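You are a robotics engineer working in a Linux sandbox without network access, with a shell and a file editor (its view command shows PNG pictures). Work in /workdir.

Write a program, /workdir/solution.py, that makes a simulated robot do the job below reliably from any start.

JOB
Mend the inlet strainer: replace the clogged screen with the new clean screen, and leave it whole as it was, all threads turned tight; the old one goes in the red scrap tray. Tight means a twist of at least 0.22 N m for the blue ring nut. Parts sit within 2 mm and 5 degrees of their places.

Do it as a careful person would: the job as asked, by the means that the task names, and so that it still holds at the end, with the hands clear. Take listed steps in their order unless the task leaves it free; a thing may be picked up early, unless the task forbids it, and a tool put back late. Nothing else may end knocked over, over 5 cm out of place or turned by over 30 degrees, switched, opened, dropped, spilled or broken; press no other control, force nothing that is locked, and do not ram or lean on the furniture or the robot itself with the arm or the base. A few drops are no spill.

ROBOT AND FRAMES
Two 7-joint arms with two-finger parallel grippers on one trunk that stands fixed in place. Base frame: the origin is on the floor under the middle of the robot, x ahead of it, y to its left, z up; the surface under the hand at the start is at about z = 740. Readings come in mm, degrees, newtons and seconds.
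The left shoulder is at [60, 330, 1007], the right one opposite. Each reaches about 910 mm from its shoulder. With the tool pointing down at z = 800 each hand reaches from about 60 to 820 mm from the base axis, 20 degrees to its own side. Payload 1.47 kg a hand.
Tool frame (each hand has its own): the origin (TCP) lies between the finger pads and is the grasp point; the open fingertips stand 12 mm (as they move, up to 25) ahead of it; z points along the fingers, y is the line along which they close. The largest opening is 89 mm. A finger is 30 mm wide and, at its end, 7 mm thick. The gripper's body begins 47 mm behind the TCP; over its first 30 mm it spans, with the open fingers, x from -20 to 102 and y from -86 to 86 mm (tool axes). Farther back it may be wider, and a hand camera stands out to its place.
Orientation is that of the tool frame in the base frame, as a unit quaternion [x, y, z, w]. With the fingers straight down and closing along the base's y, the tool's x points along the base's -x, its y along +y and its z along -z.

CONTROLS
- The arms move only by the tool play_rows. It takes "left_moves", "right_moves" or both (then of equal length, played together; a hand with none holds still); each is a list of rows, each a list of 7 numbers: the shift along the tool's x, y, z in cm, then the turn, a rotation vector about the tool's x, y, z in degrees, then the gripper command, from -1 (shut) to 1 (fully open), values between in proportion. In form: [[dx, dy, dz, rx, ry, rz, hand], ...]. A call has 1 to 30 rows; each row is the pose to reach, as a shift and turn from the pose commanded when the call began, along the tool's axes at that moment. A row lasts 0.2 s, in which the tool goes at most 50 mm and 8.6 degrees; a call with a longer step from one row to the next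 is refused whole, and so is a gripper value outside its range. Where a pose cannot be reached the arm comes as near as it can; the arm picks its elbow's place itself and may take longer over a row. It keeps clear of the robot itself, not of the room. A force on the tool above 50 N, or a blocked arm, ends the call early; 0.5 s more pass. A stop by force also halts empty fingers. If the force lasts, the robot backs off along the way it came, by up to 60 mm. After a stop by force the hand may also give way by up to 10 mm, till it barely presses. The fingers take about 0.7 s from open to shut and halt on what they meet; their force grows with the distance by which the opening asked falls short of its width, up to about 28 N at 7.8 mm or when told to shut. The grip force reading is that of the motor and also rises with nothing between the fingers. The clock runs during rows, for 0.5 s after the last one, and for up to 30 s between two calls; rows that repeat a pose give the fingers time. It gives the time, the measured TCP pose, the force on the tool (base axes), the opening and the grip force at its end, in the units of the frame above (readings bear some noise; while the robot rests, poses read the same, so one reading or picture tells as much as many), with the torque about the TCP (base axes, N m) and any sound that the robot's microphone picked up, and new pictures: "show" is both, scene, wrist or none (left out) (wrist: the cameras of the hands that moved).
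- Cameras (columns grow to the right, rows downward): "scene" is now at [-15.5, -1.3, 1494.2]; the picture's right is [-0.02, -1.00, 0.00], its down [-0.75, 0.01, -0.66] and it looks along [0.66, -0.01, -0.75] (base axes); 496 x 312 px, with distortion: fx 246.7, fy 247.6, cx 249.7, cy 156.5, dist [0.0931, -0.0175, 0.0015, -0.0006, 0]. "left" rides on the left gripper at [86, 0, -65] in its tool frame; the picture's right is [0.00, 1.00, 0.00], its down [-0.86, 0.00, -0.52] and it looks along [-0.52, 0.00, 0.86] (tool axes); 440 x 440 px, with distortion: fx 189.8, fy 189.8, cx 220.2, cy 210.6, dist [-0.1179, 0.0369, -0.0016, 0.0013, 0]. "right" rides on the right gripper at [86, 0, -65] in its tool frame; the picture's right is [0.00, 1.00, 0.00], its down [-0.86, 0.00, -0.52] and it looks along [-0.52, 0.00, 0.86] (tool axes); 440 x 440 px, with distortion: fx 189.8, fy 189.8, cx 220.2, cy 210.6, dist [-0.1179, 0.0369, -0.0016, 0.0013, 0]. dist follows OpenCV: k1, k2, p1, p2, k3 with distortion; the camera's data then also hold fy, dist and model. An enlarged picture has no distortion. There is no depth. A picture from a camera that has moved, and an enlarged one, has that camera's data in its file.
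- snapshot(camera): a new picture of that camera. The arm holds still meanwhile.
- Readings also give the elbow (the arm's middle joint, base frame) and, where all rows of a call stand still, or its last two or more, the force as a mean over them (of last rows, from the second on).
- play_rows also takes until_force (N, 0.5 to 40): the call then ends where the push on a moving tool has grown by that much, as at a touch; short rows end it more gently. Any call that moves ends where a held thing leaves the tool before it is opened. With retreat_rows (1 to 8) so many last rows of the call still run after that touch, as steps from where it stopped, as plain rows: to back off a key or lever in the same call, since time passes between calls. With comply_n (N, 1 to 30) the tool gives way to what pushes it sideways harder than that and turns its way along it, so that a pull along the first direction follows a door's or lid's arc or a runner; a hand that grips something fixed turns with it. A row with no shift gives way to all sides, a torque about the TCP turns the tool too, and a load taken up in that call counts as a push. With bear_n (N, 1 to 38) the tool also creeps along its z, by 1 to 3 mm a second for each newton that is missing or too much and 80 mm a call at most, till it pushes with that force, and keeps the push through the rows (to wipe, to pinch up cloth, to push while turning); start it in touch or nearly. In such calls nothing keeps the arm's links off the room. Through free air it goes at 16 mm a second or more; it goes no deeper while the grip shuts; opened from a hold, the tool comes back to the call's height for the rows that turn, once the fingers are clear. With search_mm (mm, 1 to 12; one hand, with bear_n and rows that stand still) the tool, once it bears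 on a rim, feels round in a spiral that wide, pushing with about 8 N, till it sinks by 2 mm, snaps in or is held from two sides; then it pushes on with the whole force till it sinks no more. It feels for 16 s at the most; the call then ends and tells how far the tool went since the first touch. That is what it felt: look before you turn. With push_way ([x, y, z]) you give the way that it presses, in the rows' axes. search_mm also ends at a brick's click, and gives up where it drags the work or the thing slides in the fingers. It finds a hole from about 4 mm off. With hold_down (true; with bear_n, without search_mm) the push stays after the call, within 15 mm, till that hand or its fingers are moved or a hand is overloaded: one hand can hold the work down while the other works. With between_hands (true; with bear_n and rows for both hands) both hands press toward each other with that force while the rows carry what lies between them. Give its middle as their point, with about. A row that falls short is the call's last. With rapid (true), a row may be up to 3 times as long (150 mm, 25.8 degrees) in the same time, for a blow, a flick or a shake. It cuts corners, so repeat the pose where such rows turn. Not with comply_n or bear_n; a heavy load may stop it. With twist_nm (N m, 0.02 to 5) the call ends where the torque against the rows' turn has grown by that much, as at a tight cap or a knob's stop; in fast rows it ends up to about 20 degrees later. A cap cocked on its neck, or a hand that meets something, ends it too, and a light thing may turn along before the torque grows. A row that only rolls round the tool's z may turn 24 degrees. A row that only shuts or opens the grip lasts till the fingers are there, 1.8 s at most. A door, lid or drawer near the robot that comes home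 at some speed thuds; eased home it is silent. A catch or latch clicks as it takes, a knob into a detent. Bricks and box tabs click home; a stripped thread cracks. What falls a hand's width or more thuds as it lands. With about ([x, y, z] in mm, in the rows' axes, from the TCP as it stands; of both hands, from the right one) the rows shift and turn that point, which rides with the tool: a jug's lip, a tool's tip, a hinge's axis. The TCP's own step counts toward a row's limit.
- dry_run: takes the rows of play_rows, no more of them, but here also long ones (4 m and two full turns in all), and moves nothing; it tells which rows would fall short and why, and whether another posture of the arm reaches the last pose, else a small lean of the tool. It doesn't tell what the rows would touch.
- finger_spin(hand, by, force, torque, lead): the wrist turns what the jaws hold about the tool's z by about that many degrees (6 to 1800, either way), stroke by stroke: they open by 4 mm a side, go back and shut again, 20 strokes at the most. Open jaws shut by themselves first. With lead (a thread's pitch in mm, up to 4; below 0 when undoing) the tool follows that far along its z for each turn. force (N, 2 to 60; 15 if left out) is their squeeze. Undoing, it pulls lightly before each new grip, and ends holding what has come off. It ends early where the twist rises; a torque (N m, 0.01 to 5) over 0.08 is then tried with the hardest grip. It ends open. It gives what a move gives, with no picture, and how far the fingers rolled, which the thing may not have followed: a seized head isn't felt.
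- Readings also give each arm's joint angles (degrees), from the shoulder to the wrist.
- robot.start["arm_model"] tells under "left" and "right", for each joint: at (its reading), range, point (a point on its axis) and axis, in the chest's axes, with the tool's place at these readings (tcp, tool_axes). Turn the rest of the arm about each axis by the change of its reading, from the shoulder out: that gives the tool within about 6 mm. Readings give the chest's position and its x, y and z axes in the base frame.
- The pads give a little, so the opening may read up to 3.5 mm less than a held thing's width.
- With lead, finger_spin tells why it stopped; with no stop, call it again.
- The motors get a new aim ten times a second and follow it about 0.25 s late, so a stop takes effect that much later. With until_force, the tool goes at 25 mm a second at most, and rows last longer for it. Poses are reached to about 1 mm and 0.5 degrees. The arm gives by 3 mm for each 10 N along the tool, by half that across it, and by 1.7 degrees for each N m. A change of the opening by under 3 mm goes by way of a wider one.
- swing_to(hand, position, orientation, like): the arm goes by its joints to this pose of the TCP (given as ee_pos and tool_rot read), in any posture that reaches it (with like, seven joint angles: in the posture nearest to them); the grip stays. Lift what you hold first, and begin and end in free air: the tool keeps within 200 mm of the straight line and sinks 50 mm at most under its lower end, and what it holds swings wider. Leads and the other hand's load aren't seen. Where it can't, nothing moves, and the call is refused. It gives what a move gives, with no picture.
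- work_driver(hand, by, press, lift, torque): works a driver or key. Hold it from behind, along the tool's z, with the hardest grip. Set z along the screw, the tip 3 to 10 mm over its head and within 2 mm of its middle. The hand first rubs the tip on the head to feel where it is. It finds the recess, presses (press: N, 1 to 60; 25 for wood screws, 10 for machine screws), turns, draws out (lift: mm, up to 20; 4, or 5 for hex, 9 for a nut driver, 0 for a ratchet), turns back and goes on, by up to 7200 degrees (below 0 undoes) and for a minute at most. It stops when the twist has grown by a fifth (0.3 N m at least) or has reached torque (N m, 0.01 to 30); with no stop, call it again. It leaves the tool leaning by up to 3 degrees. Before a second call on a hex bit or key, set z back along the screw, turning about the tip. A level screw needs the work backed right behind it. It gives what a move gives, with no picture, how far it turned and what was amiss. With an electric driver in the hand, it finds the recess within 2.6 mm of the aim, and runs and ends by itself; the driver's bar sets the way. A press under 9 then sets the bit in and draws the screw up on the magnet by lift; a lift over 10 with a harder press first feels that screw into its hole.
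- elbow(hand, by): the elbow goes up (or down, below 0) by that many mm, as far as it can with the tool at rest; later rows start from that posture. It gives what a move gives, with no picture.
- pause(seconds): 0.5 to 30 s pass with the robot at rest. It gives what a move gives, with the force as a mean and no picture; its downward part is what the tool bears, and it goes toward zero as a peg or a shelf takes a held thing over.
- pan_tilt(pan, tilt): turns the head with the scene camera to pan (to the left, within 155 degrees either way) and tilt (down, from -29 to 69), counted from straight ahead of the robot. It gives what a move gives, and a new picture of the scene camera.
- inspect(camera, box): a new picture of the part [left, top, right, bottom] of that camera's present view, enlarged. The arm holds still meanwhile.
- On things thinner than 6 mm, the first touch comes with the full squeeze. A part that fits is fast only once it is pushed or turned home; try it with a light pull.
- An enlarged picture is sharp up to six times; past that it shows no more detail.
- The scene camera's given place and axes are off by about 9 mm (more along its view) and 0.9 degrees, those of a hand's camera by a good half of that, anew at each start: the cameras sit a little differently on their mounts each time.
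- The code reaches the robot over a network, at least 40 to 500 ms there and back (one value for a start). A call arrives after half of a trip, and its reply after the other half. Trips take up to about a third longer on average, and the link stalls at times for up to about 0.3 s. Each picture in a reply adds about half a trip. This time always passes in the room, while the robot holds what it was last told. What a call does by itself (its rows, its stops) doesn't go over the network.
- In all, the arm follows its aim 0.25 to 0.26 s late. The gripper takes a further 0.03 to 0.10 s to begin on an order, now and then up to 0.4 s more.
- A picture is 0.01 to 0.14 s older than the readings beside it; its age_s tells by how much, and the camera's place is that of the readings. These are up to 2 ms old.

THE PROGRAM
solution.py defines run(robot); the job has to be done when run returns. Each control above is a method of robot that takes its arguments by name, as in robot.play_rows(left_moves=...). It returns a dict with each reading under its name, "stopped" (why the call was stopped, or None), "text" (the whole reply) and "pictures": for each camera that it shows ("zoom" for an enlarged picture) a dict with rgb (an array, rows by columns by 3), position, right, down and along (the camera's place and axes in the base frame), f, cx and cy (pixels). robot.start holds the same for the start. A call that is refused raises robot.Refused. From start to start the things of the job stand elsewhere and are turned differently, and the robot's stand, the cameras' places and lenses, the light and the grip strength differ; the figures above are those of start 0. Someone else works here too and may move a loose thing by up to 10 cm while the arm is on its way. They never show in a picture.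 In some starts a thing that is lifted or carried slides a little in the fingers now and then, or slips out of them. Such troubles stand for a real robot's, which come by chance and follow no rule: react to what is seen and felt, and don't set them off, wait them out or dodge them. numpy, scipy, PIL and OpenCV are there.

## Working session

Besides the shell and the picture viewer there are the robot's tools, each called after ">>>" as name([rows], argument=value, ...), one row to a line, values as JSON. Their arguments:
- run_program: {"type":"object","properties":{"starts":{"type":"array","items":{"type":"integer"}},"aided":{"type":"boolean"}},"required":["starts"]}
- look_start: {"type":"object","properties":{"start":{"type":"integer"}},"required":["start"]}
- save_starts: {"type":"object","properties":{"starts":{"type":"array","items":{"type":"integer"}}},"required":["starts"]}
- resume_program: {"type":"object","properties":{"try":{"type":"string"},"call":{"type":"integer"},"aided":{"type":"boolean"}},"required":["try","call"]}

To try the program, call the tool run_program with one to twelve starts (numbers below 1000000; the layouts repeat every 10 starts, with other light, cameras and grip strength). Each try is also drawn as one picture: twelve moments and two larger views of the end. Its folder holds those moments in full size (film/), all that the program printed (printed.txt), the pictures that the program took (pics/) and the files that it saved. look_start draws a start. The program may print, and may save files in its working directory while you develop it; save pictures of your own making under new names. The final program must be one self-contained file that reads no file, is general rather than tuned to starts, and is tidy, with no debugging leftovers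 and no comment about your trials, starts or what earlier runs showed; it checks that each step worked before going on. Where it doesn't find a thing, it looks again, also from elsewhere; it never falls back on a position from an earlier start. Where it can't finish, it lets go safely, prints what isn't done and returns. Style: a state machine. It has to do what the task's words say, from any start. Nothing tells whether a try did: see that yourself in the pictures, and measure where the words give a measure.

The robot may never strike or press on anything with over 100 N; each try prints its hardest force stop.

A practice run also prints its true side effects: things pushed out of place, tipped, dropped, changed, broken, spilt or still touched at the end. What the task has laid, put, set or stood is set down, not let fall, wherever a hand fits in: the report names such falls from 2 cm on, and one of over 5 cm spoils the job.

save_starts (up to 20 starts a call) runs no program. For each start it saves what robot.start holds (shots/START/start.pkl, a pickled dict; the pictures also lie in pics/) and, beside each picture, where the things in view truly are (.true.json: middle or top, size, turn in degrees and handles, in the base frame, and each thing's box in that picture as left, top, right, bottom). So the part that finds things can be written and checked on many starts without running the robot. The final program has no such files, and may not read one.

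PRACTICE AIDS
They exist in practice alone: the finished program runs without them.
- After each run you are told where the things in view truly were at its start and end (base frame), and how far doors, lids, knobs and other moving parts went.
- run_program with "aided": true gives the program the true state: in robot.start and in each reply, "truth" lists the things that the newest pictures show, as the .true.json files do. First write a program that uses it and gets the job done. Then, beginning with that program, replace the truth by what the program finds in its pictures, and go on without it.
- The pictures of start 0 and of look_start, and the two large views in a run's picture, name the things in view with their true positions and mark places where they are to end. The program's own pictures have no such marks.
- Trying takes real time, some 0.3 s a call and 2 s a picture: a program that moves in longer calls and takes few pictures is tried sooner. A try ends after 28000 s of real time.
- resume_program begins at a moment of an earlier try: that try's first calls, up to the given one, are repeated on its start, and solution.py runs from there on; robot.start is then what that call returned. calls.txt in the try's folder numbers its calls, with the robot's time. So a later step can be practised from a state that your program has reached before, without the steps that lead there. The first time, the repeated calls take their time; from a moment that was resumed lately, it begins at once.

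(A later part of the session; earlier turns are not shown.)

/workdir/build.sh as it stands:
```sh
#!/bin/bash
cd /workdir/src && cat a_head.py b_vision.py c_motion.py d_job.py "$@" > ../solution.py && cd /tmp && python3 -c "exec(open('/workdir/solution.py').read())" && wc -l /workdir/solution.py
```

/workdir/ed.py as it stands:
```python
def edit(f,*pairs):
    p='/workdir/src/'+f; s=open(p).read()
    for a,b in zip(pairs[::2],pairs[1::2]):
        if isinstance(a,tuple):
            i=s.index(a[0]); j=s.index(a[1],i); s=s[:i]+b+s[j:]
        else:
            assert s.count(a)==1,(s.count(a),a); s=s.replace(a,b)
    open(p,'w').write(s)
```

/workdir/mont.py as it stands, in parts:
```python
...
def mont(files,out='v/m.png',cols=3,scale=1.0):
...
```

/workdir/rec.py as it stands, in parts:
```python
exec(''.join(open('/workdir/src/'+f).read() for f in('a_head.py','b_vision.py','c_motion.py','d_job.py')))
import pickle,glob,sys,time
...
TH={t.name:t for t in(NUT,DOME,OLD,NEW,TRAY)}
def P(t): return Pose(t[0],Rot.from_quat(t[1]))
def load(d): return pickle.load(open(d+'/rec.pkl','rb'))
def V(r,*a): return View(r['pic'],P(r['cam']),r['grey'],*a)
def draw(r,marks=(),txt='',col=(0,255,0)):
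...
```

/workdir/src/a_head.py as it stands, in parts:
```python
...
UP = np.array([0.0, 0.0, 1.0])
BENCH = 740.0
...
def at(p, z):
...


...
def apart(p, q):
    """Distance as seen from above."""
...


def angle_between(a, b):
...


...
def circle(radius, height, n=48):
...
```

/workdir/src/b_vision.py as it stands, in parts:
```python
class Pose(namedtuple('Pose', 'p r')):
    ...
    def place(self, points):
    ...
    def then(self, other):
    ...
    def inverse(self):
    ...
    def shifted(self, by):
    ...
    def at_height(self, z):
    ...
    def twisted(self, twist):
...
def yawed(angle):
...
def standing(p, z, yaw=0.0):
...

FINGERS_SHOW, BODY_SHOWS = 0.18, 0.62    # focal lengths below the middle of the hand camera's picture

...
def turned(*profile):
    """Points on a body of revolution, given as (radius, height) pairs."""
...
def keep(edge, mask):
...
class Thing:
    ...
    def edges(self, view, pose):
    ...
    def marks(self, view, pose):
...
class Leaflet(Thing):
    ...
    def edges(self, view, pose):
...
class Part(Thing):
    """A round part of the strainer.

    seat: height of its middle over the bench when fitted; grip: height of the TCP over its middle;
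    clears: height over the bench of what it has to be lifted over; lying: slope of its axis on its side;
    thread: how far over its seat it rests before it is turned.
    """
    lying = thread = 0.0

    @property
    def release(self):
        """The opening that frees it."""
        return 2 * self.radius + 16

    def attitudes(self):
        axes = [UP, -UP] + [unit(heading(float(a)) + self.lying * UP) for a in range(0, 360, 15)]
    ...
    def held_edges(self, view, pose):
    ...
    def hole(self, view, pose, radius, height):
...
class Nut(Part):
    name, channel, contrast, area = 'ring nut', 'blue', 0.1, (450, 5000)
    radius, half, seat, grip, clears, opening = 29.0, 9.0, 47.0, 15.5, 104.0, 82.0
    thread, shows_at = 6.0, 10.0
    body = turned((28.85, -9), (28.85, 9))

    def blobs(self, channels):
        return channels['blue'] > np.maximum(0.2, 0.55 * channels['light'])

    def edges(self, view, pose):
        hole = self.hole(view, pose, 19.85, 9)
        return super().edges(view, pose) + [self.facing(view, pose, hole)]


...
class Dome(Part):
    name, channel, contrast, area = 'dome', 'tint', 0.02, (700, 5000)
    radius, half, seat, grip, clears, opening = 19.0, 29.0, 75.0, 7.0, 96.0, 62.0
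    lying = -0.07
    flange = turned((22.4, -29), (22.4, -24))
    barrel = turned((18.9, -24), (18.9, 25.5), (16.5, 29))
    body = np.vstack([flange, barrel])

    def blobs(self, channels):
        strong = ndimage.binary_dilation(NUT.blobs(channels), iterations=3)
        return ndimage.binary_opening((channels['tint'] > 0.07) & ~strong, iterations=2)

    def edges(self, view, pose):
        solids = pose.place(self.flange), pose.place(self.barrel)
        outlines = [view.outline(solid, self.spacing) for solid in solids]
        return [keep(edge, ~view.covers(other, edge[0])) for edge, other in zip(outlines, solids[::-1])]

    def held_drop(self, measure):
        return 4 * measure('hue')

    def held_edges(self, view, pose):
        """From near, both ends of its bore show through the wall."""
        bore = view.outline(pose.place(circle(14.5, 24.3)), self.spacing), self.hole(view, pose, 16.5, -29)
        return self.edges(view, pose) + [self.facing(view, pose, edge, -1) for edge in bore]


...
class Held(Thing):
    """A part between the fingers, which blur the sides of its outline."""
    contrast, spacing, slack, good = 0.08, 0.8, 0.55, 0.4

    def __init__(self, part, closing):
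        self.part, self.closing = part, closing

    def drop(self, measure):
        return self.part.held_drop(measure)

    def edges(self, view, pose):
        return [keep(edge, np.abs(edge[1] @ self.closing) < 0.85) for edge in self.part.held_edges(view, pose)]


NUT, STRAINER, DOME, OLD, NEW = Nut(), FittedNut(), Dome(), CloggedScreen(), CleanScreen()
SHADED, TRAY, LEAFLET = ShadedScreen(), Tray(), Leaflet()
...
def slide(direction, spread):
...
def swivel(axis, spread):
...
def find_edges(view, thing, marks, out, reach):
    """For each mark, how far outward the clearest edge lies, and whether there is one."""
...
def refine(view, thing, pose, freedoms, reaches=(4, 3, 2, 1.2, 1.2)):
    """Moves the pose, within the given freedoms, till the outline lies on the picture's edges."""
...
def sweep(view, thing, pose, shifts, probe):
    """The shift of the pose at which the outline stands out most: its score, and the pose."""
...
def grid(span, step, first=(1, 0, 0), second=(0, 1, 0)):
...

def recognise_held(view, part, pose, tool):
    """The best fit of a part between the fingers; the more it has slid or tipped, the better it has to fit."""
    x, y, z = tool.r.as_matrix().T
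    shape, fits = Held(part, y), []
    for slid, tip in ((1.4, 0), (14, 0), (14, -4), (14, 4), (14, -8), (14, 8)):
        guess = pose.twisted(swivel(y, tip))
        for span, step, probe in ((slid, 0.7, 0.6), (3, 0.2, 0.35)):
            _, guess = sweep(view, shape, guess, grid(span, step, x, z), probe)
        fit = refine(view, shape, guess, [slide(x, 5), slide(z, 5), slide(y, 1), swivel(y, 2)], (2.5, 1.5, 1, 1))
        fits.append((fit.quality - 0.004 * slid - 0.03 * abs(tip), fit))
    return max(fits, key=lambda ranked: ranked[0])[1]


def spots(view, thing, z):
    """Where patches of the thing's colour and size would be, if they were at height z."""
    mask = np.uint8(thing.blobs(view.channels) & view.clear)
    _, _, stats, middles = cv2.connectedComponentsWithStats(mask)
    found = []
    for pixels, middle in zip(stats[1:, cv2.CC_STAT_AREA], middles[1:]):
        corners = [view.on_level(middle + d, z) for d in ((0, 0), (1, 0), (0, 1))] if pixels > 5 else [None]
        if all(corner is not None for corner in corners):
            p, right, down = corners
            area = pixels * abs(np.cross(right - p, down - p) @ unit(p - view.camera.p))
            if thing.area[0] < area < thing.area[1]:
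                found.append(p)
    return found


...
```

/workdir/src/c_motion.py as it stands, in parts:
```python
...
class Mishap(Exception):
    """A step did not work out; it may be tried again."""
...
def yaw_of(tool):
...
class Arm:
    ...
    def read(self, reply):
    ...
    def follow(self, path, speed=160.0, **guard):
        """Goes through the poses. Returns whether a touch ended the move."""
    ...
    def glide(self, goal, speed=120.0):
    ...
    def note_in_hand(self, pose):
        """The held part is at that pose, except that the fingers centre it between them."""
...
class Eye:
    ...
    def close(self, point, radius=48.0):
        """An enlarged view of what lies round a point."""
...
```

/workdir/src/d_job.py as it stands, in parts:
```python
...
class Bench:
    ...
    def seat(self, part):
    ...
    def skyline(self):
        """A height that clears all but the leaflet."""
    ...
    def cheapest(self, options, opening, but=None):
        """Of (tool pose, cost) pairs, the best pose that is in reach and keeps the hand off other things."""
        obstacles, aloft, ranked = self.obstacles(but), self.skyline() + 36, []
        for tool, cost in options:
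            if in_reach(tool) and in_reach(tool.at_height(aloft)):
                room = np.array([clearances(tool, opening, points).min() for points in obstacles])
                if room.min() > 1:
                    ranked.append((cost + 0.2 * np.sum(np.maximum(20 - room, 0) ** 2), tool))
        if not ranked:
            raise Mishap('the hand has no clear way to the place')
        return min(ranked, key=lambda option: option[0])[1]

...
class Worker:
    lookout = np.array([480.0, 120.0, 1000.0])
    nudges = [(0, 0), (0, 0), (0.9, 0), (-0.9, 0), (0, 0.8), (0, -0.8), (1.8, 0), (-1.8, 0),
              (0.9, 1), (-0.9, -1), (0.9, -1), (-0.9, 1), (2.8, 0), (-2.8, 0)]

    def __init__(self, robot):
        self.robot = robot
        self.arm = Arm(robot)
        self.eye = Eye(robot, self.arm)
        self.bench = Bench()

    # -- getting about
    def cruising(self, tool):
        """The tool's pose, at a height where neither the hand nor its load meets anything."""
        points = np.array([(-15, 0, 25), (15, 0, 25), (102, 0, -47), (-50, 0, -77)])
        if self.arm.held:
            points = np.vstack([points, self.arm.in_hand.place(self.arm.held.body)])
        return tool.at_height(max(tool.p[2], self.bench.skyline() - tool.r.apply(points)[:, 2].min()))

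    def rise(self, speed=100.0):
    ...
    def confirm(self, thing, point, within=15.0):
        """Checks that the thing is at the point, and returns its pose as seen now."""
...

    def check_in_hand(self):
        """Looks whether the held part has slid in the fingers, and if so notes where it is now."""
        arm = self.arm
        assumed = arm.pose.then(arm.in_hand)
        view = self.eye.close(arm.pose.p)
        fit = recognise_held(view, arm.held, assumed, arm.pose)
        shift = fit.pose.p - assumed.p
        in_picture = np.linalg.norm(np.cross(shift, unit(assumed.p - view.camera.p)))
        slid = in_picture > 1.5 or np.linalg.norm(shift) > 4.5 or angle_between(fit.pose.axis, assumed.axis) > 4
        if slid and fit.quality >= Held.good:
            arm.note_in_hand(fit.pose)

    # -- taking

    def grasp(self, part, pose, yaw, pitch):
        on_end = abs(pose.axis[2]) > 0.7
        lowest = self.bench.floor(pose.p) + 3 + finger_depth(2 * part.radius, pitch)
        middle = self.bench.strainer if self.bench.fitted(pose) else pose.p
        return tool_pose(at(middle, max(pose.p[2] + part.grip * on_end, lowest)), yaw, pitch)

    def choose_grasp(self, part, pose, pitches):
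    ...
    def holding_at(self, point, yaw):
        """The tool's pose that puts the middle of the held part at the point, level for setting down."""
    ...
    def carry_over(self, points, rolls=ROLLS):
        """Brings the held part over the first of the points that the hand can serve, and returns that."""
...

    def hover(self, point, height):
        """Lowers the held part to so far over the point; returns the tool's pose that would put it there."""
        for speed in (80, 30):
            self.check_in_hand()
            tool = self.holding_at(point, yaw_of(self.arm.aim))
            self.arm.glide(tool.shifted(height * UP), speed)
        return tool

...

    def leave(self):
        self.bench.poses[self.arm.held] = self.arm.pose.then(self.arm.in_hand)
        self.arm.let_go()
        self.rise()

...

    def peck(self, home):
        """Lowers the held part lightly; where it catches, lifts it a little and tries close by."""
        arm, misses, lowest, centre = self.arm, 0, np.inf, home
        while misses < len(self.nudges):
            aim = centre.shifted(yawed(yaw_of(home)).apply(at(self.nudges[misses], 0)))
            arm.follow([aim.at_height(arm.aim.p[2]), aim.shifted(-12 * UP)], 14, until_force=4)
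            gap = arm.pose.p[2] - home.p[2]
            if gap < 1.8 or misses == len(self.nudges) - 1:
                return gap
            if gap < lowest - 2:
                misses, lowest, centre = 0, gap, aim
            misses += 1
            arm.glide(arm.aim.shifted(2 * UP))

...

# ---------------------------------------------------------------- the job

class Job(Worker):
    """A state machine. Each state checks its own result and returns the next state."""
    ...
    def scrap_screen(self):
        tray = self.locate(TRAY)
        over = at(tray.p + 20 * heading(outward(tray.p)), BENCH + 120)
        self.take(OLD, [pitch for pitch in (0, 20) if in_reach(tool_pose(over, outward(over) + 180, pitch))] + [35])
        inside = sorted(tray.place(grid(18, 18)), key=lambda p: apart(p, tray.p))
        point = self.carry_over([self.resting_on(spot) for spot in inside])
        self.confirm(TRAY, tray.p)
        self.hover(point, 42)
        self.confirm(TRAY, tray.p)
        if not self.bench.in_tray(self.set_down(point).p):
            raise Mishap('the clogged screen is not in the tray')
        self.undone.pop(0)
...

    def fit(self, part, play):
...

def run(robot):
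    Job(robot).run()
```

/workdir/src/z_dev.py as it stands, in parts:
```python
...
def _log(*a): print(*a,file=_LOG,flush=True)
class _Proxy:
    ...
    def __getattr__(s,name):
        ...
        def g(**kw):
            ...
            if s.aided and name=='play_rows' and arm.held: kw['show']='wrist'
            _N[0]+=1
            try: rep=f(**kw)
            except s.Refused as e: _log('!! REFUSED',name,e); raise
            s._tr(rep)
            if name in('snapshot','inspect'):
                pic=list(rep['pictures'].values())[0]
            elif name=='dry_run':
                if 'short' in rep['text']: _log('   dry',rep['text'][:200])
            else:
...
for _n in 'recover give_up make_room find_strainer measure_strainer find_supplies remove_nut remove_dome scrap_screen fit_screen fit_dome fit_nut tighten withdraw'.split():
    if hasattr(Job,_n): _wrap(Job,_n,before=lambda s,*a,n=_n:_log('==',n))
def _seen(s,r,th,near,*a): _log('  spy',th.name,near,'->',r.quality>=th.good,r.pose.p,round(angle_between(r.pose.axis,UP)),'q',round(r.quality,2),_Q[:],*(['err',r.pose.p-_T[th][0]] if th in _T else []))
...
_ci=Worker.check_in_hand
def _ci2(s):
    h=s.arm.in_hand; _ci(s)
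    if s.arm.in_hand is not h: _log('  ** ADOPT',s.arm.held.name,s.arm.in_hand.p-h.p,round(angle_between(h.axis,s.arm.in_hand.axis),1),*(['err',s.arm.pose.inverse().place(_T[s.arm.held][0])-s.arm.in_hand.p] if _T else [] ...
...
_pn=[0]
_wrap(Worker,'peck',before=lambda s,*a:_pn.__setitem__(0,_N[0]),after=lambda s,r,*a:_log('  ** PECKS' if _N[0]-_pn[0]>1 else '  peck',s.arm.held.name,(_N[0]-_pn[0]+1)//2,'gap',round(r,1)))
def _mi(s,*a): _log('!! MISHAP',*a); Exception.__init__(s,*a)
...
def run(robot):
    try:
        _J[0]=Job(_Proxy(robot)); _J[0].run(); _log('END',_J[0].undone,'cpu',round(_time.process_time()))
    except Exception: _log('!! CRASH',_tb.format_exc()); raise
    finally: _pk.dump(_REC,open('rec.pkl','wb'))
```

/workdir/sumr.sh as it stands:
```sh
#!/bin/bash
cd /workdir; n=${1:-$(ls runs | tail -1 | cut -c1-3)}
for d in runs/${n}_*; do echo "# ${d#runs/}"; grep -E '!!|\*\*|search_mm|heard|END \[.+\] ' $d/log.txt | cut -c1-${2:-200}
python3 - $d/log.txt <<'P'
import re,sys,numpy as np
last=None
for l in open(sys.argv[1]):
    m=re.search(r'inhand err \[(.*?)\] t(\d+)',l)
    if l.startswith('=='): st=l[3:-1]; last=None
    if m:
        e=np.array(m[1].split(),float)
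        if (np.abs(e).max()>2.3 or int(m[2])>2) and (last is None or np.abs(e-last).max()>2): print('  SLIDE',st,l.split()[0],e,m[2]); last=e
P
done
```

```bash
cd /workdir && sed -n '/== remove_dome/,/== scrap/p' runs/016_start70/log.txt | cut -c1-170 | tail -16; sed -n '/== remove_nut/,/== fit_screen/p' runs/016_start71/log.txt | grep -E 'inhand|heldfit|finge|==' | cut -c1-150
cat > t1.py <<'E'
from rec import *
ims=[]
for d in ('70','79'):
  for r in load('runs/016_start'+d):
    if r['held'] and r['held'][0]=='dome' and r['n']<70:
        T=P(r['tool']); tr=standing(r['truth']['dome'][0],r['truth']['dome'][0][2]); v=V(r)
        print(r['n'],T.inverse().place(tr.p))
        ims.append(draw(r,Held(DOME,T.r.apply([0,1,0])).marks(v,tr)[0][::3],str(r['n'])))
mont(ims,cols=2,scale=0.9)
E
python3 t1.py
```

```text
   53 play_ 117.4 [650.1 160.  869.7] y-41 p0.3 J140 f [ 0.6  0.4 -0.6] w 61.5   
  spy dome [650.4 159.8 814.4] -> True [650.5 160.  814.2] 0 q 1.0 [0.45, 1.0] err [ 0.5 -0.  -0.8]
   55 play_ until_force 121.2 [650.4 160.2 820.7] y-41 p0.3 J139 f [ 0.5 -0.8 -0.6] w 61.5   
   56 play_ 122.9 [650.4 160.2 820.7] y-41 p0.3 J139 f [0.  0.5 0.2] w 37.2   
   57 play_ 125.7 [650.5 159.7 889.6] y-41 p0.3 J141 f [-0.4  0.6  0. ] w 37.2 inhand err [ 0.8 -0.1 -0.9] t0  
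   59 play_ 128.3 [469.7  39.7 889.6] y-60 p0.3 J148 f [ 0.2 -0.1  0. ] w 37.2 inhand err [ 0.4  0.4 -0.9] t0  
  heldfit dome [-0.9  0.4  0.6] 0.4 q 0.51
   61 play_ 131.0 [472.   39.6 796.1] y-60 p0.1 J141 f [-1.8  3.4 11.3] w 36.6 inhand err [ 1.5  0.7 20.6] t0  
  heldfit dome [ 7.4  0.5 11.1] 3.4 q 0.59
  ** ADOPT dome [ 7.4  0.  11.1] 3.4 err [-5.9  0.7  9.5]
   63 play_ 132.9 [474.   32.8 799.2] y-60 p3.7 J143 f [-0.2 -0.3 -0.4] w 36.6 inhand err [-6.4  0.3  9.7] t4  
   64 play_ until_force 134.5 [474.5  32.8 797.5] y-60 p3.7 J143 f [-0.8 -0.1  0.5] w 36.6 inhand err [-6.2 -0.1 10. ] t4 stopped in row 5 (left hand): TOUCH; t 
   65 play_ 135.6 [474.5  32.8 797.4] y-60 p3.7 J143 f [-0.7 -0.2  0.2] w 53.9   
   66 play_ 137.6 [474.4  33.2 880.4] y-61 p3.7 J147 f [ 0.5 -0.8  0.3] w 53.9   
  spy dome [470.1  40.  769. ] -> True [472.8  35.6 769. ] 0 q 1.0 [1.0] err [-0.2 -0.4  0. ]
== scrap_screen
== remove_nut
   34 finge 102.7 [600.2 109.8 813. ] y-16 p-0.1 J167 f [-0.3 -1.4  0.1] w 57.4  it has come off its thread and is still held ['fingers rolled: -831.0
   36 play_ 106.8 [599.2 110.  889. ] y-16 p-0.1 J170 f [-0.1 -0.6 -0.5] w 57.4 inhand err [-0.1 -0.1 -2.5] t0  
   38 play_ 109.9 [559.1 309.8 888.9] y-27 p0.1 J144 f [-0.3  0.1 -0.4] w 57.4 inhand err [-0.1  0.1 -8.6] t0  
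  heldfit ring nut [-1.2  0.  -6.9] 0.7 q 1.0
   41 play_ 114.5 [558.  310.8 773.6] y-27 p0.5 J134 f [-0.3  0.1 -0.5] w 57.4 inhand err [ 0.9  0.2 -1. ] t1  
  heldfit ring nut [ 0.4 -0.1 -0.4] 0.6 q 1.0
   43 play_ 116.6 [558.  310.8 773.8] y-27 p0.5 J134 f [ 0.   0.2 -0.2] w 57.4 inhand err [ 0.9  0.2 -0.8] t1  
   44 play_ until_force 119.3 [558.3 310.  762. ] y-27 p0.5 J133 f [-0.8  0.5  0. ] w 57.4 inhand err [ 1.1 -0.1 -1.6] t1 stopped in row 9 (left hand)
== remove_dome
   56 play_ 138.3 [599.3 109.6 890. ] y-47 p-0.1 J142 f [-0.2  0.3 -0.1] w 36.9 inhand err [ 0.4 -0.6  4.6] t0  
   58 play_ 141.4 [419.8 -10.4 889.7] y-69 p-0.0 J150 f [-0.2 -0.1 -0.1] w 36.9 inhand err [1.  0.3 5.3] t1  
  heldfit dome [-0.5 -0.   5.6] 1.7 q 0.77
   60 play_ 144.5 [419.3  -9.2 795.2] y-69 p-2.1 J142 f [ 0.   0.5 -0.1] w 36.9 inhand err [ 0.9 -0.6 -0.7] t2  
  heldfit dome [-0.1  0.1 -0.1] 0.2 q 0.75
   62 play_ 146.5 [419.2  -9.2 795.2] y-69 p-2.0 J142 f [-0.7  0.   0.7] w 36.9 inhand err [ 0.9 -0.5 -0.7] t2  
   63 play_ until_force 149.3 [419.2  -9.1 781.4] y-69 p-2.0 J140 f [0.1 0.2 1. ] w 36.9 inhand err [ 0.8 -0.5 -0.5] t2 stopped in row 10 (left hand):
== scrap_screen
   75 play_ 166.7 [599.7 109.2 855.3] y-77 p35.0 J127 f [-0.2  0.  -0.3] w 25.9 inhand err [-0.4  0.2  0.4] t0  
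   77 play_ 172.3 [756.6 -89.  854.9] y-176 p35.1 J53 f [ 0.1  0.1 -0.6] w 25.9 inhand err [-3.  -0.1  1.8] t1  
  heldfit clogged screen [-2.7  0.1  1.2] 0.3 q 0.76
   80 play_ 175.3 [755.9 -87.5 824. ] y-176 p35.1 J55 f [-0.3 -0.2 -0.1] w 25.9 inhand err [-3.3  0.4  1.6] t1  
  heldfit clogged screen [-2.2  0.3  0.6] 0.3 q 0.67
   82 play_ 177.4 [755.9 -87.6 824. ] y-176 p35.1 J55 f [ 0.4  0.2 -1.2] w 25.9 inhand err [-3.3  0.3  1.7] t1  
  heldfit clogged screen [-2.2  0.4  0.7] 0.3 q 0.66
   85 play_ 180.2 [755.7 -88.6 794.7] y-176 p35.1 J56 f [-0.6 -0.1  0.1] w 25.9 inhand err [-3.   0.3  1.5] t1  
  heldfit clogged screen [-2.2  0.2  0.7] 0.4 q 0.74
   87 play_ 182.3 [755.7 -88.6 795.2] y-176 p35.1 J56 f [ 0.2  0.4 -0.4] w 25.9 inhand err [-2.7  0.3  1.1] t1  
   88 play_ until_force 185.2 [756.4 -88.5 782.4] y-176 p35.1 J56 f [0.1 0.4 0.4] w 25.5 inhand err [-3.8  0.2 -1.9] t0 stopped in row 10 (left hand):
== fit_screen
60 [0.1 0.4 5.6]
62 [ 1.2  0.7 27.1]
55 [ 0.7  0.1 16.7]
57 [ 0.9  0.2 16.6]
```

View /workdir/v/m.png

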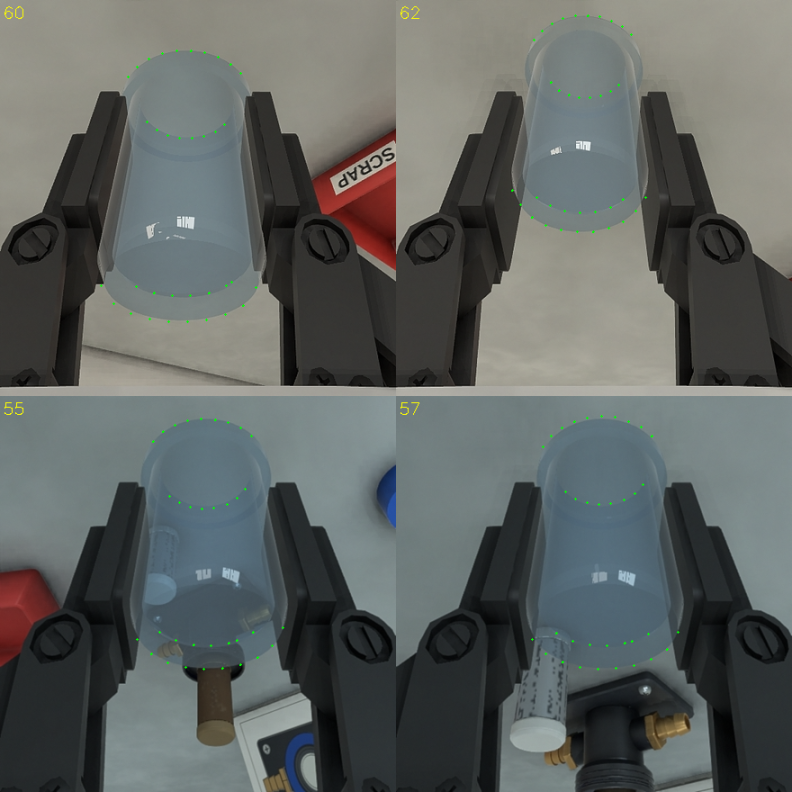

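```bash
cd /workdir && python3 - <<'E'
from ed import edit
edit('b_vision.py',('def recognise_held','def spots'),'''def recognise_held(view, part, pose, tool):
    """The best fit of a part between the fingers; the more it has slid or tipped, the better it has to fit."""
    closing = tool.r.apply([0, 1, 0])
    level = np.cross(closing, UP)
    shape, fits = Held(part, closing), []
    freedoms = [slide(level, 5), slide(UP, 5), slide(closing, 1), swivel(closing, 2)]
    trials = [(sunk, 2.8, 0) for sunk in range(-12, 37, 6)] + [(5, 15.4, tip) for tip in (0, -4, 4, -8, 8)]
    for sunk, reach, tip in trials:
        guess = pose.twisted(slide(-UP, sunk) + swivel(closing, tip))
        for span, step, probe in ((reach, 0.7, 0.6), (2, 0.2, 0.35)):
            _, guess = sweep(view, shape, guess, grid(span, step, level, UP), probe)
        fits.append(refine(view, shape, guess, freedoms, (2.5, 1.5, 1, 1)))
    return max(fits, key=lambda fit: fit.quality - 0.006 * apart(fit.pose.p, pose.p)
               - 0.003 * abs(fit.pose.p[2] - pose.p[2]) - 0.02 * angle_between(fit.pose.axis, pose.axis))


''')
E
cat > t_held2.py <<'E'
from rec import *
S=defaultdict(list); rng=np.random.default_rng(int(sys.argv[1])); big=int(sys.argv[1]); t0=time.time(); k=0
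for d in sorted(glob.glob('runs/016_*')):
  for r in load(d):
    if r['held'] and 'dist' not in r['pic']:
        n=r['held'][0]; T=P(r['tool']); c,tilt,_=r['truth'][n]; v=V(r)
        if tilt>1 or (k:=k+1)%2: continue
        loc=T.inverse().place(c); loc[1]=0; y=T.r.apply([0,1,0]); lv=np.cross(y,UP)
        p0=T.place(loc)+(rng.uniform(-5,5)*lv+rng.uniform(-10,25)*UP)*big+rng.uniform(-1,1)*lv
        f=recognise_held(v,TH[n],standing(p0,p0[2]),T)
        e=f.pose.place([0,0,-TH[n].half])-c+TH[n].half*UP
        S[n].append([e@lv,e@y,e[2],f.pose.r.as_rotvec(degrees=True)@y,f.quality])
for n,v in S.items():
    v=np.array(v); print(' ',n,len(v),'mean',v.mean(0)[:4],'sd',v.std(0)[:4],'max',np.abs(v).max(0)[:4],'q',round(v[:,4].min(),2),round(v[:,4].mean(),2))
print((time.time()-t0)/k*2)
E
python3 t_held2.py 0 > /tmp/a & python3 t_held2.py 1 > /tmp/b; wait; cat /tmp/a /tmp/b
```

```text
  ring nut 24 mean [ 1.   0.2 -0.9 -0.2] sd [0.6 0.5 0.5 0.4] max [2.1 1.3 1.7 1.1] q 1.0 1.0
  dome 23 mean [ 0.9 -0.1 -1.4  1.1] sd [0.8 0.4 0.7 0.8] max [3.2 1.  3.1 2.8] q 0.47 0.56
  clogged screen 24 mean [ 0.2 -0.1 -0.5 -0. ] sd [0.6 0.5 1.9 1.2] max [1.8 1.  8.9 5.4] q 0.69 0.82
  clean screen 12 mean [ 0.1 -0.  -0.2 -0.5] sd [0.5 0.7 0.8 0.3] max [0.8 1.4 2.1 1.1] q 0.73 0.91
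0.33974624254617347
  ring nut 24 mean [ 1.   0.2 -0.8 -0.2] sd [0.5 0.5 0.5 0.4] max [2.1 1.3 1.7 1.1] q 1.0 1.0
  dome 23 mean [ 1.  -0.1 -1.6  1.1] sd [0.7 0.5 0.7 0.7] max [2.4 1.  2.6 2.7] q 0.45 0.56
  clogged screen 24 mean [ 0.2 -0.1 -0.1 -0.3] sd [0.5 0.5 0.7 0.5] max [1.6 1.  1.4 0.9] q 0.71 0.81
  clean screen 12 mean [ 0.1 -0.  -0.4 -0.5] sd [0.5 0.7 0.7 0.4] max [0.8 1.4 2.1 1.1] q 0.73 0.91
0.35198122334767534
```

```bash
cd /workdir && cp t_held2.py t2.py && python3 - <<'E'
s=open('/workdir/t2.py').read()
s=s.replace("S=defaultdict","""INS=float(sys.argv[2]);_e=Held.edges
Held.edges=lambda s,v,p:[(m-INS*o,o) for m,o in _e(s,v,p)]
S=defaultdict""")
open('/workdir/t2.py','w').write(s)
E
python3 t2.py 1 0.15 > /tmp/a & python3 t2.py 1 0.3 > /tmp/b; wait; cat /tmp/a /tmp/b
```

```text
  ring nut 24 mean [ 0.4  0.2 -0.2  0.1] sd [0.5 0.6 0.4 0.4] max [1.4 1.4 1.  1. ] q 1.0 1.0
  dome 23 mean [ 1.  -0.1 -1.8  0.9] sd [0.9 0.5 1.  1. ] max [3.  1.  4.2 3. ] q 0.45 0.56
  clogged screen 24 mean [-0.3 -0.1  1.4 -0.8] sd [0.6 0.5 3.2 1.3] max [ 2.1  1.  16.2  6.6] q 0.73 0.83
  clean screen 12 mean [-0.3  0.   0.3 -0.9] sd [0.5 0.7 0.8 0.4] max [1.1 1.4 1.8 1.5] q 0.72 0.91
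0.3555702962071063
  ring nut 24 mean [-0.3  0.2  0.4  0.4] sd [0.5 0.6 0.5 0.4] max [1.1 1.3 1.3 1.4] q 0.98 1.0
  dome 23 mean [ 1.2 -0.  -2.4  0.5] sd [1.5 0.5 1.8 1.5] max [5.4 1.1 7.6 3.4] q 0.46 0.56
  clogged screen 24 mean [-0.5 -0.1  0.8  0.5] sd [1.4 0.6 3.5 2.4] max [ 5.4  1.1 13.5  6.5] q 0.6 0.81
  clean screen 12 mean [-1.6  0.   1.3  2.2] sd [2.  0.7 2.6 3.1] max [6.5 1.4 7.6 5.9] q 0.59 0.86
0.3432396894477936
```

```bash
cd /workdir && cat > t3.py <<'E'
from rec import *
S=defaultdict(list); ims=[]
for d in sorted(glob.glob('runs/016_*')):
  for r in load(d):
    if r['held'] and 'dist' not in r['pic'] and r['held'][0]=='dome':
        T=P(r['tool']); c,tilt,_=r['truth']['dome']; v=V(r)
        if tilt>1: continue
        y=T.r.apply([0,1,0]); H=Held(DOME,y); tr=standing(c,c[2]); pts=[]
        for i,(m,o) in enumerate(H.edges(v,tr)):
            if len(m):
                mi,seen=find_edges(v,H,m,o,1.5); S[i].append([len(m),seen.mean(),np.median(mi[seen]) if seen.any() else np.nan, np.median(mi)])
                pts.append((m+mi[:,None]*o)[seen])
        ims.append(draw(r,np.vstack(pts)[::2]))
np.set_printoptions(precision=2)
for i,v in S.items(): print(i,len(v),np.nanmean(v,0),np.nanstd(v,0))
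mont(ims[2::22][:2],cols=2,scale=1.3)
E
python3 t3.py
```

```text
0 46 [29.48  1.   -0.32 -0.32] [0.83 0.01 0.41 0.41]
1 46 [30.72  0.08 -0.78 -1.64] [0.54 0.18 0.43 0.26]
2 46 [19.65  0.15 -0.18 -1.41] [0.52 0.33 0.48 0.7 ]
3 46 [23.8   1.    0.49  0.49] [0.4  0.03 0.35 0.35]
```

View /workdir/v/m.png

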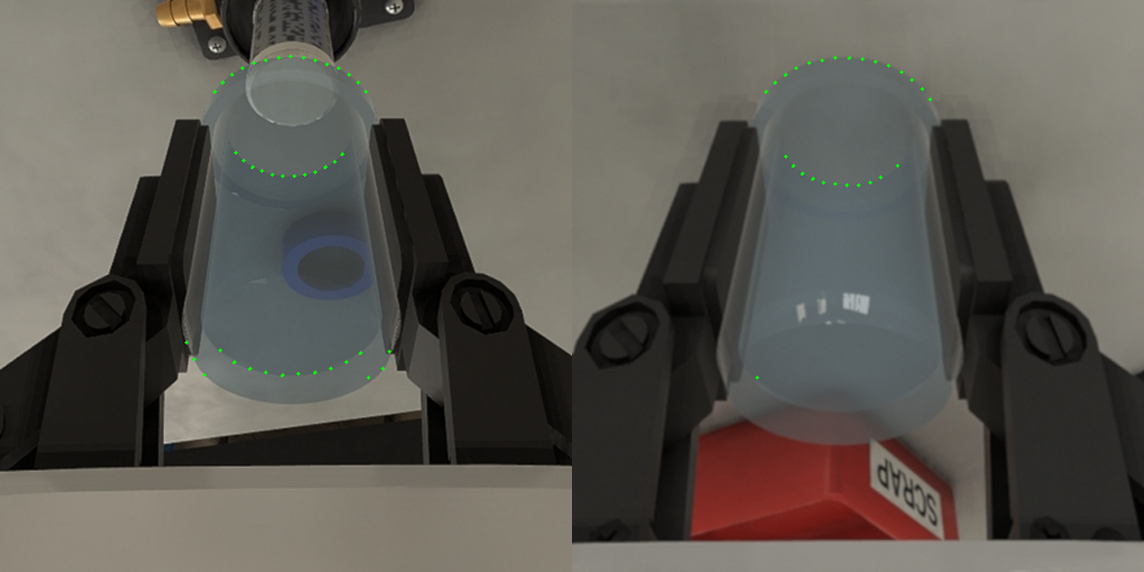

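```bash
cd /workdir && sed -i 's/v=V(r)/v=V(r,0.84)/' t3.py t_held2.py && python3 t3.py && python3 - <<'E'
from rec import *
r=[r for r in load('runs/016_start70') if r['held'] and 'dist' not in r['pic']][2]
p=r['pic']; g=p['rgb'][:,215:225].mean((1,2)); print([(i,round((i-p['cy'])/p['f'],2)) for i in np.argsort(-np.abs(np.diff(g)))[:6]])
r=[r for r in load('runs/016_start70') if 'dist' in r['pic']][3]
p=r['pic']
for c in (20,60,120,220,320,380,420):
    g=p['rgb'][340:,c-3:c+3].mean((1,2)); print(c,[(round((i+340-p['cy'])/p['f'],2)) for i in np.argsort(-np.abs(np.diff(g)))[:2]])
E
```

```text
0 46 [29.48  1.   -0.32 -0.32] [0.83 0.01 0.41 0.41]
1 46 [30.72  0.96 -0.4  -0.45] [0.54 0.12 0.35 0.42]
2 46 [19.65  0.98  0.26  0.25] [0.52 0.05 0.33 0.33]
3 46 [23.8   1.    0.49  0.49] [0.4  0.03 0.35 0.35]
[(np.int64(411), np.float64(0.89)), (np.int64(410), np.float64(0.89)), (np.int64(354), np.float64(0.75)), (np.int64(56), np.float64(0.04)), (np.int64(428), np.float64(0.93)), (np.int64(413), np.float64(0.89))]
20 [np.float64(0.74), np.float64(1.01)]
60 [np.float64(0.88), np.float64(0.88)]
120 [np.float64(0.74), np.float64(0.85)]
220 [np.float64(0.75), np.float64(0.86)]
320 [np.float64(0.85), np.float64(0.85)]
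380 [np.float64(0.96), np.float64(0.95)]
420 [np.float64(0.86), np.float64(0.86)]
```

```bash
cd /workdir && python3 - <<'E'
from ed import edit
edit('b_vision.py',"0.18, 0.62 ","0.18, 0.82 ",
"""    thread: how far over its seat it rests before it is turned.
    \"\"\"
    lying = thread = 0.0""","""    thread: how far over its seat it rests before it is turned; inset: how much smaller it looks from near.
    \"\"\"
    lying = thread = inset = 0.0""",
"thread, shows_at = 6.0, 10.0","thread, inset, shows_at = 6.0, 0.22, 10.0",
"    lying = -0.07\n","    lying, inset = -0.07, 0.35\n",
"circle(14.5, 24.3)), self.spacing), self.hole(view, pose, 16.5, -29)","circle(15.1, 24.3)), self.spacing), self.hole(view, pose, 15.7, -29)",
"""        return [keep(edge, np.abs(edge[1] @ self.closing) < 0.85) for edge in self.part.held_edges(view, pose)]""",
"""        return [keep((marks - self.part.inset * out, out), np.abs(out @ self.closing) < 0.85)
                for marks, out in self.part.held_edges(view, pose)]""",
"0.08, 0.8, 0.55, 0.4","0.08, 0.8, 0.55, 0.5")
E
sed -i 's/v=V(r,0.84)/v=V(r)/' t3.py t_held2.py; python3 t_held2.py 0 > /tmp/a & python3 t_held2.py 1 > /tmp/b; wait; cat /tmp/a /tmp/b
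```

```text
  ring nut 24 mean [0.1 0.2 0.  0.2] sd [0.5 0.6 0.4 0.3] max [1.1 1.3 0.8 1.1] q 1.0 1.0
  dome 23 mean [-0.3 -0.   0.   0.6] sd [0.4 0.4 0.4 0.5] max [0.9 0.8 0.7 1.6] q 0.72 0.96
  clogged screen 24 mean [ 0.2 -0.1 -0.4 -0.1] sd [0.5 0.5 1.9 1.2] max [1.4 1.  8.9 5.4] q 0.69 0.88
  clean screen 12 mean [ 0.  -0.  -0.1 -0.6] sd [0.5 0.7 0.5 0.3] max [0.8 1.4 1.  1.1] q 0.88 0.95
0.3571948689150523
  ring nut 24 mean [0.1 0.2 0.  0.2] sd [0.5 0.6 0.4 0.3] max [1.  1.3 0.8 1.2] q 1.0 1.0
  dome 23 mean [-0.3 -0.   0.   0.6] sd [0.4 0.4 0.4 0.5] max [0.9 0.8 0.7 1.5] q 0.72 0.96
  clogged screen 24 mean [ 0.2 -0.1 -0.  -0.3] sd [0.5 0.5 0.7 0.4] max [1.4 1.  1.4 0.9] q 0.71 0.87
  clean screen 12 mean [ 0.1 -0.  -0.3 -0.6] sd [0.5 0.7 0.4 0.3] max [0.8 1.4 0.8 1.1] q 0.88 0.95
0.3567241502095418
```

```bash
cd /workdir && python3 - <<'E'
from ed import edit
edit('d_job.py',
('    def check_in_hand','    # -- taking'),'''    def check_in_hand(self, within):
        """Looks whether the held part has slid in the fingers, and if so notes where it is now."""
        arm = self.arm
        assumed = arm.pose.then(arm.in_hand)
        seen, quality, _ = recognise_held(self.eye.close(arm.pose.p, 54), arm.held, assumed, arm.pose)
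        slid = np.linalg.norm(seen.p - assumed.p) > within or angle_between(seen.axis, assumed.axis) > 3
        if slid and quality >= Held.good:
            arm.note_in_hand(seen)

''',
('    def hover','    def leave'),'''    def hover(self, point, height, within=2.0):
        """Lowers the held part to so far over the point; returns the tool's pose that would put it there."""
        for spare, speed in ((25, 80), (0, 25)):
            self.check_in_hand(within)
            tool = self.holding_at(point, yaw_of(self.arm.aim))
            self.arm.glide(tool.shifted((height + spare) * UP), speed)
        return tool

    def set_down(self, point):
        """From over the point, lowers the held part till it touches, and lets go."""
        part = self.arm.held
        tool = self.hover(point, 20)
        if not self.arm.follow([tool.shifted(-16 * UP)], 10, until_force=3):
            raise Mishap(f'nothing bears the {part.name}')
        self.leave()
        return self.confirm(part, point, within=25)

''',
('    def peck','# ---------------------------------------------------------------- the job'),'''    def peck(self, home, nudges):
        """Lowers the held part lightly; where it catches, lifts it a little and tries close by."""
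        arm, misses, lowest, centre = self.arm, 0, np.inf, home
        while misses < len(nudges):
            aim = centre.shifted(yawed(yaw_of(home)).apply(at(nudges[misses], 0)))
            arm.follow([aim.at_height(arm.aim.p[2]), aim.shifted(-12 * UP)], 14, until_force=4)
            gap = arm.pose.p[2] - home.p[2]
            if gap < 1.8:
                return True
            if gap < lowest - 2:
                misses, lowest, centre = 0, gap, aim
            misses += 1
            arm.glide(arm.aim.shifted(2 * UP))
        return False

    def insert(self, seat):
        """Lowers the held part onto its seat on the strainer, and lets go."""
        part = self.arm.held
        self.carry_over([seat])
        height = BENCH + part.clears + part.half + 8 - seat[2]
        for within, nudges in ((2.0, self.nudges[:6]), (0.0, self.nudges)):
            if self.peck(self.hover(seat, height, within), nudges):
                self.leave()
                return
            self.rise(40)
        raise Mishap(f'the {part.name} does not go onto its seat')


''',
"""            points = np.vstack([points, self.arm.in_hand.place(self.arm.held.body)])
        return tool.at_height(max(tool.p[2], self.bench.skyline() - tool.r.apply(points)[:, 2].min()))""",
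"""            lowest = min(lowest, tool.r.apply(self.arm.in_hand.place(self.arm.held.body))[:, 2].min() - self.sag)
        return tool.at_height(max(tool.p[2], self.bench.skyline() - lowest))""",
"        points = np.array([(-15, 0, 25), (15, 0, 25), (102, 0, -47), (-50, 0, -77)])\n",
"        lowest = tool.r.apply([(-15, 0, 25), (15, 0, 25), (102, 0, -47), (-50, 0, -77)])[:, 2].min()\n",
"    lookout = np.array([480.0, 120.0, 1000.0])\n","    lookout = np.array([480.0, 120.0, 1000.0])\n    sag = 16.0    # room for a carried part to slide down in the fingers\n",
"self.skyline() + 36","self.skyline() + 52",
"        self.hover(point, 42)\n        self.confirm(TRAY, tray.p)\n","        self.arm.glide(self.holding_at(point + 55 * UP, yaw_of(self.arm.aim)), 80)\n        self.confirm(TRAY, tray.p)\n")
edit('z_dev.py',"def _ci2(s):\n    h=s.arm.in_hand; _ci(s)","def _ci2(s,*a):\n    h=s.arm.in_hand; _ci(s,*a)","'gap',round(r,1))","r,'gap',round(s.arm.pose.p[2]-a[0].p[2],1))",
"before=lambda s,*a,n=_n:_log('==',n))","before=lambda s,*a,n=_n:(_log('==',n),_S.__setitem__(slice(0,2),[n,0])))",
"_N=[0]\n","_N=[0]; _S=['',0]; _FAULT={}\n",
"            _N[0]+=1\n","""            _N[0]+=1
            if name=='play_rows' and arm.held:
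                _S[1]+=1
                ft=_FAULT.pop(tuple(_S),None)
                if ft is not None:
                    rows=kw['left_moves']; k=int(ft*(len(rows)-1)); o=2*(2*arm.held.radius+5)/89-1
                    kw=dict(left_moves=rows[:k+1]+[rows[k][:6]+[o]]*4+[rows[k][:6]+[-1]]*4,show='both'); _log('  ** INJECT',_S)
""",
"        _J[0]=Job(_Proxy(robot));","        _J[0]=Job(_Proxy(robot))\n        if 'FAULTS' in globals() and NEW in _T: _FAULT.update(FAULTS.get(int(np.argmin(apart(_LAY,_T[NEW][0]))),{}))\n       ",
"def run(robot):","_LAY=[(562,168),(561,27),(681,241),(533,154),(687,61),(664,182),(588,-63),(710,42),(614,66),(500,177)]\ndef run(robot):")
E
cat > src/z_fault.py <<'E'
FAULTS={0:{('remove_nut',2):0.6},1:{('remove_dome',2):0.6},2:{('scrap_screen',2):0.5},3:{('fit_screen',1):1.0},4:{('fit_dome',2):0.3},
5:{('fit_nut',2):0.4},6:{('remove_dome',1):1.0},7:{('scrap_screen',2):1.0},8:{('fit_screen',2):1.0},9:{('remove_nut',1):1.0}}
E
./build.sh z_dev.py z_fault.py
```

```text
1372 /workdir/solution.py
```

>>> run_program(starts=[3], aided=true)

```text
start 3: the program ran to its end; ended at 378 s after 196 calls; force stops 0; side effects: none; picture: runs/017_start3/film.png
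truly, at the start (base frame, mm): clean screen middle [533.0, 154.0, 765.0], turned -9.0 degrees; clear strainer dome middle [650.0, 110.0, 815.0], turned -90.0 degrees; blue ring nut middle [650.0, 110.0, 787.0], turned -90.0 degrees; clogged screen middle [650.0, 110.0, 811.0], turned -90.0 degrees; red scrap tray top [612.0, -109.0, 744.0], turned -116.0 degrees; red scrap tray middle [612.0, -109.0, 757.0], turned -116.0 degrees
truly, at the end (base frame, mm): clean screen middle [651.0, 110.0, 811.0], turned -137.0 degrees; clear strainer dome middle [650.0, 111.0, 815.0], turned -91.0 degrees; blue ring nut middle [650.0, 110.0, 787.0], turned -73.0 degrees; clogged screen middle [609.0, -111.0, 769.0], turned -159.0 degrees; red scrap tray top [612.0, -109.0, 744.0], turned -116.0 degrees; red scrap tray middle [612.0, -109.0, 757.0], turned -116.0 degrees
```

```bash
cd /workdir && ./sumr.sh
```

```text
# 017_start3
  ** MOVED clean screen [533. 154. 765.] [462. 153. 765.] 0
!! MISHAP the clean screen is not where it should be
  ** INJECT ['fit_screen', 1]
!! MISHAP the clean screen is not between the fingers
  ** PECKS ring nut 3 True gap 0.8
  SLIDE fit_screen 99 [ 14.1 -35.9 105. ] 90
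  SLIDE fit_screen 110 [ 2.1  0.5 -2.6] 90
  SLIDE fit_nut 177 [ 0.8 -0.6  0.2] 3
```

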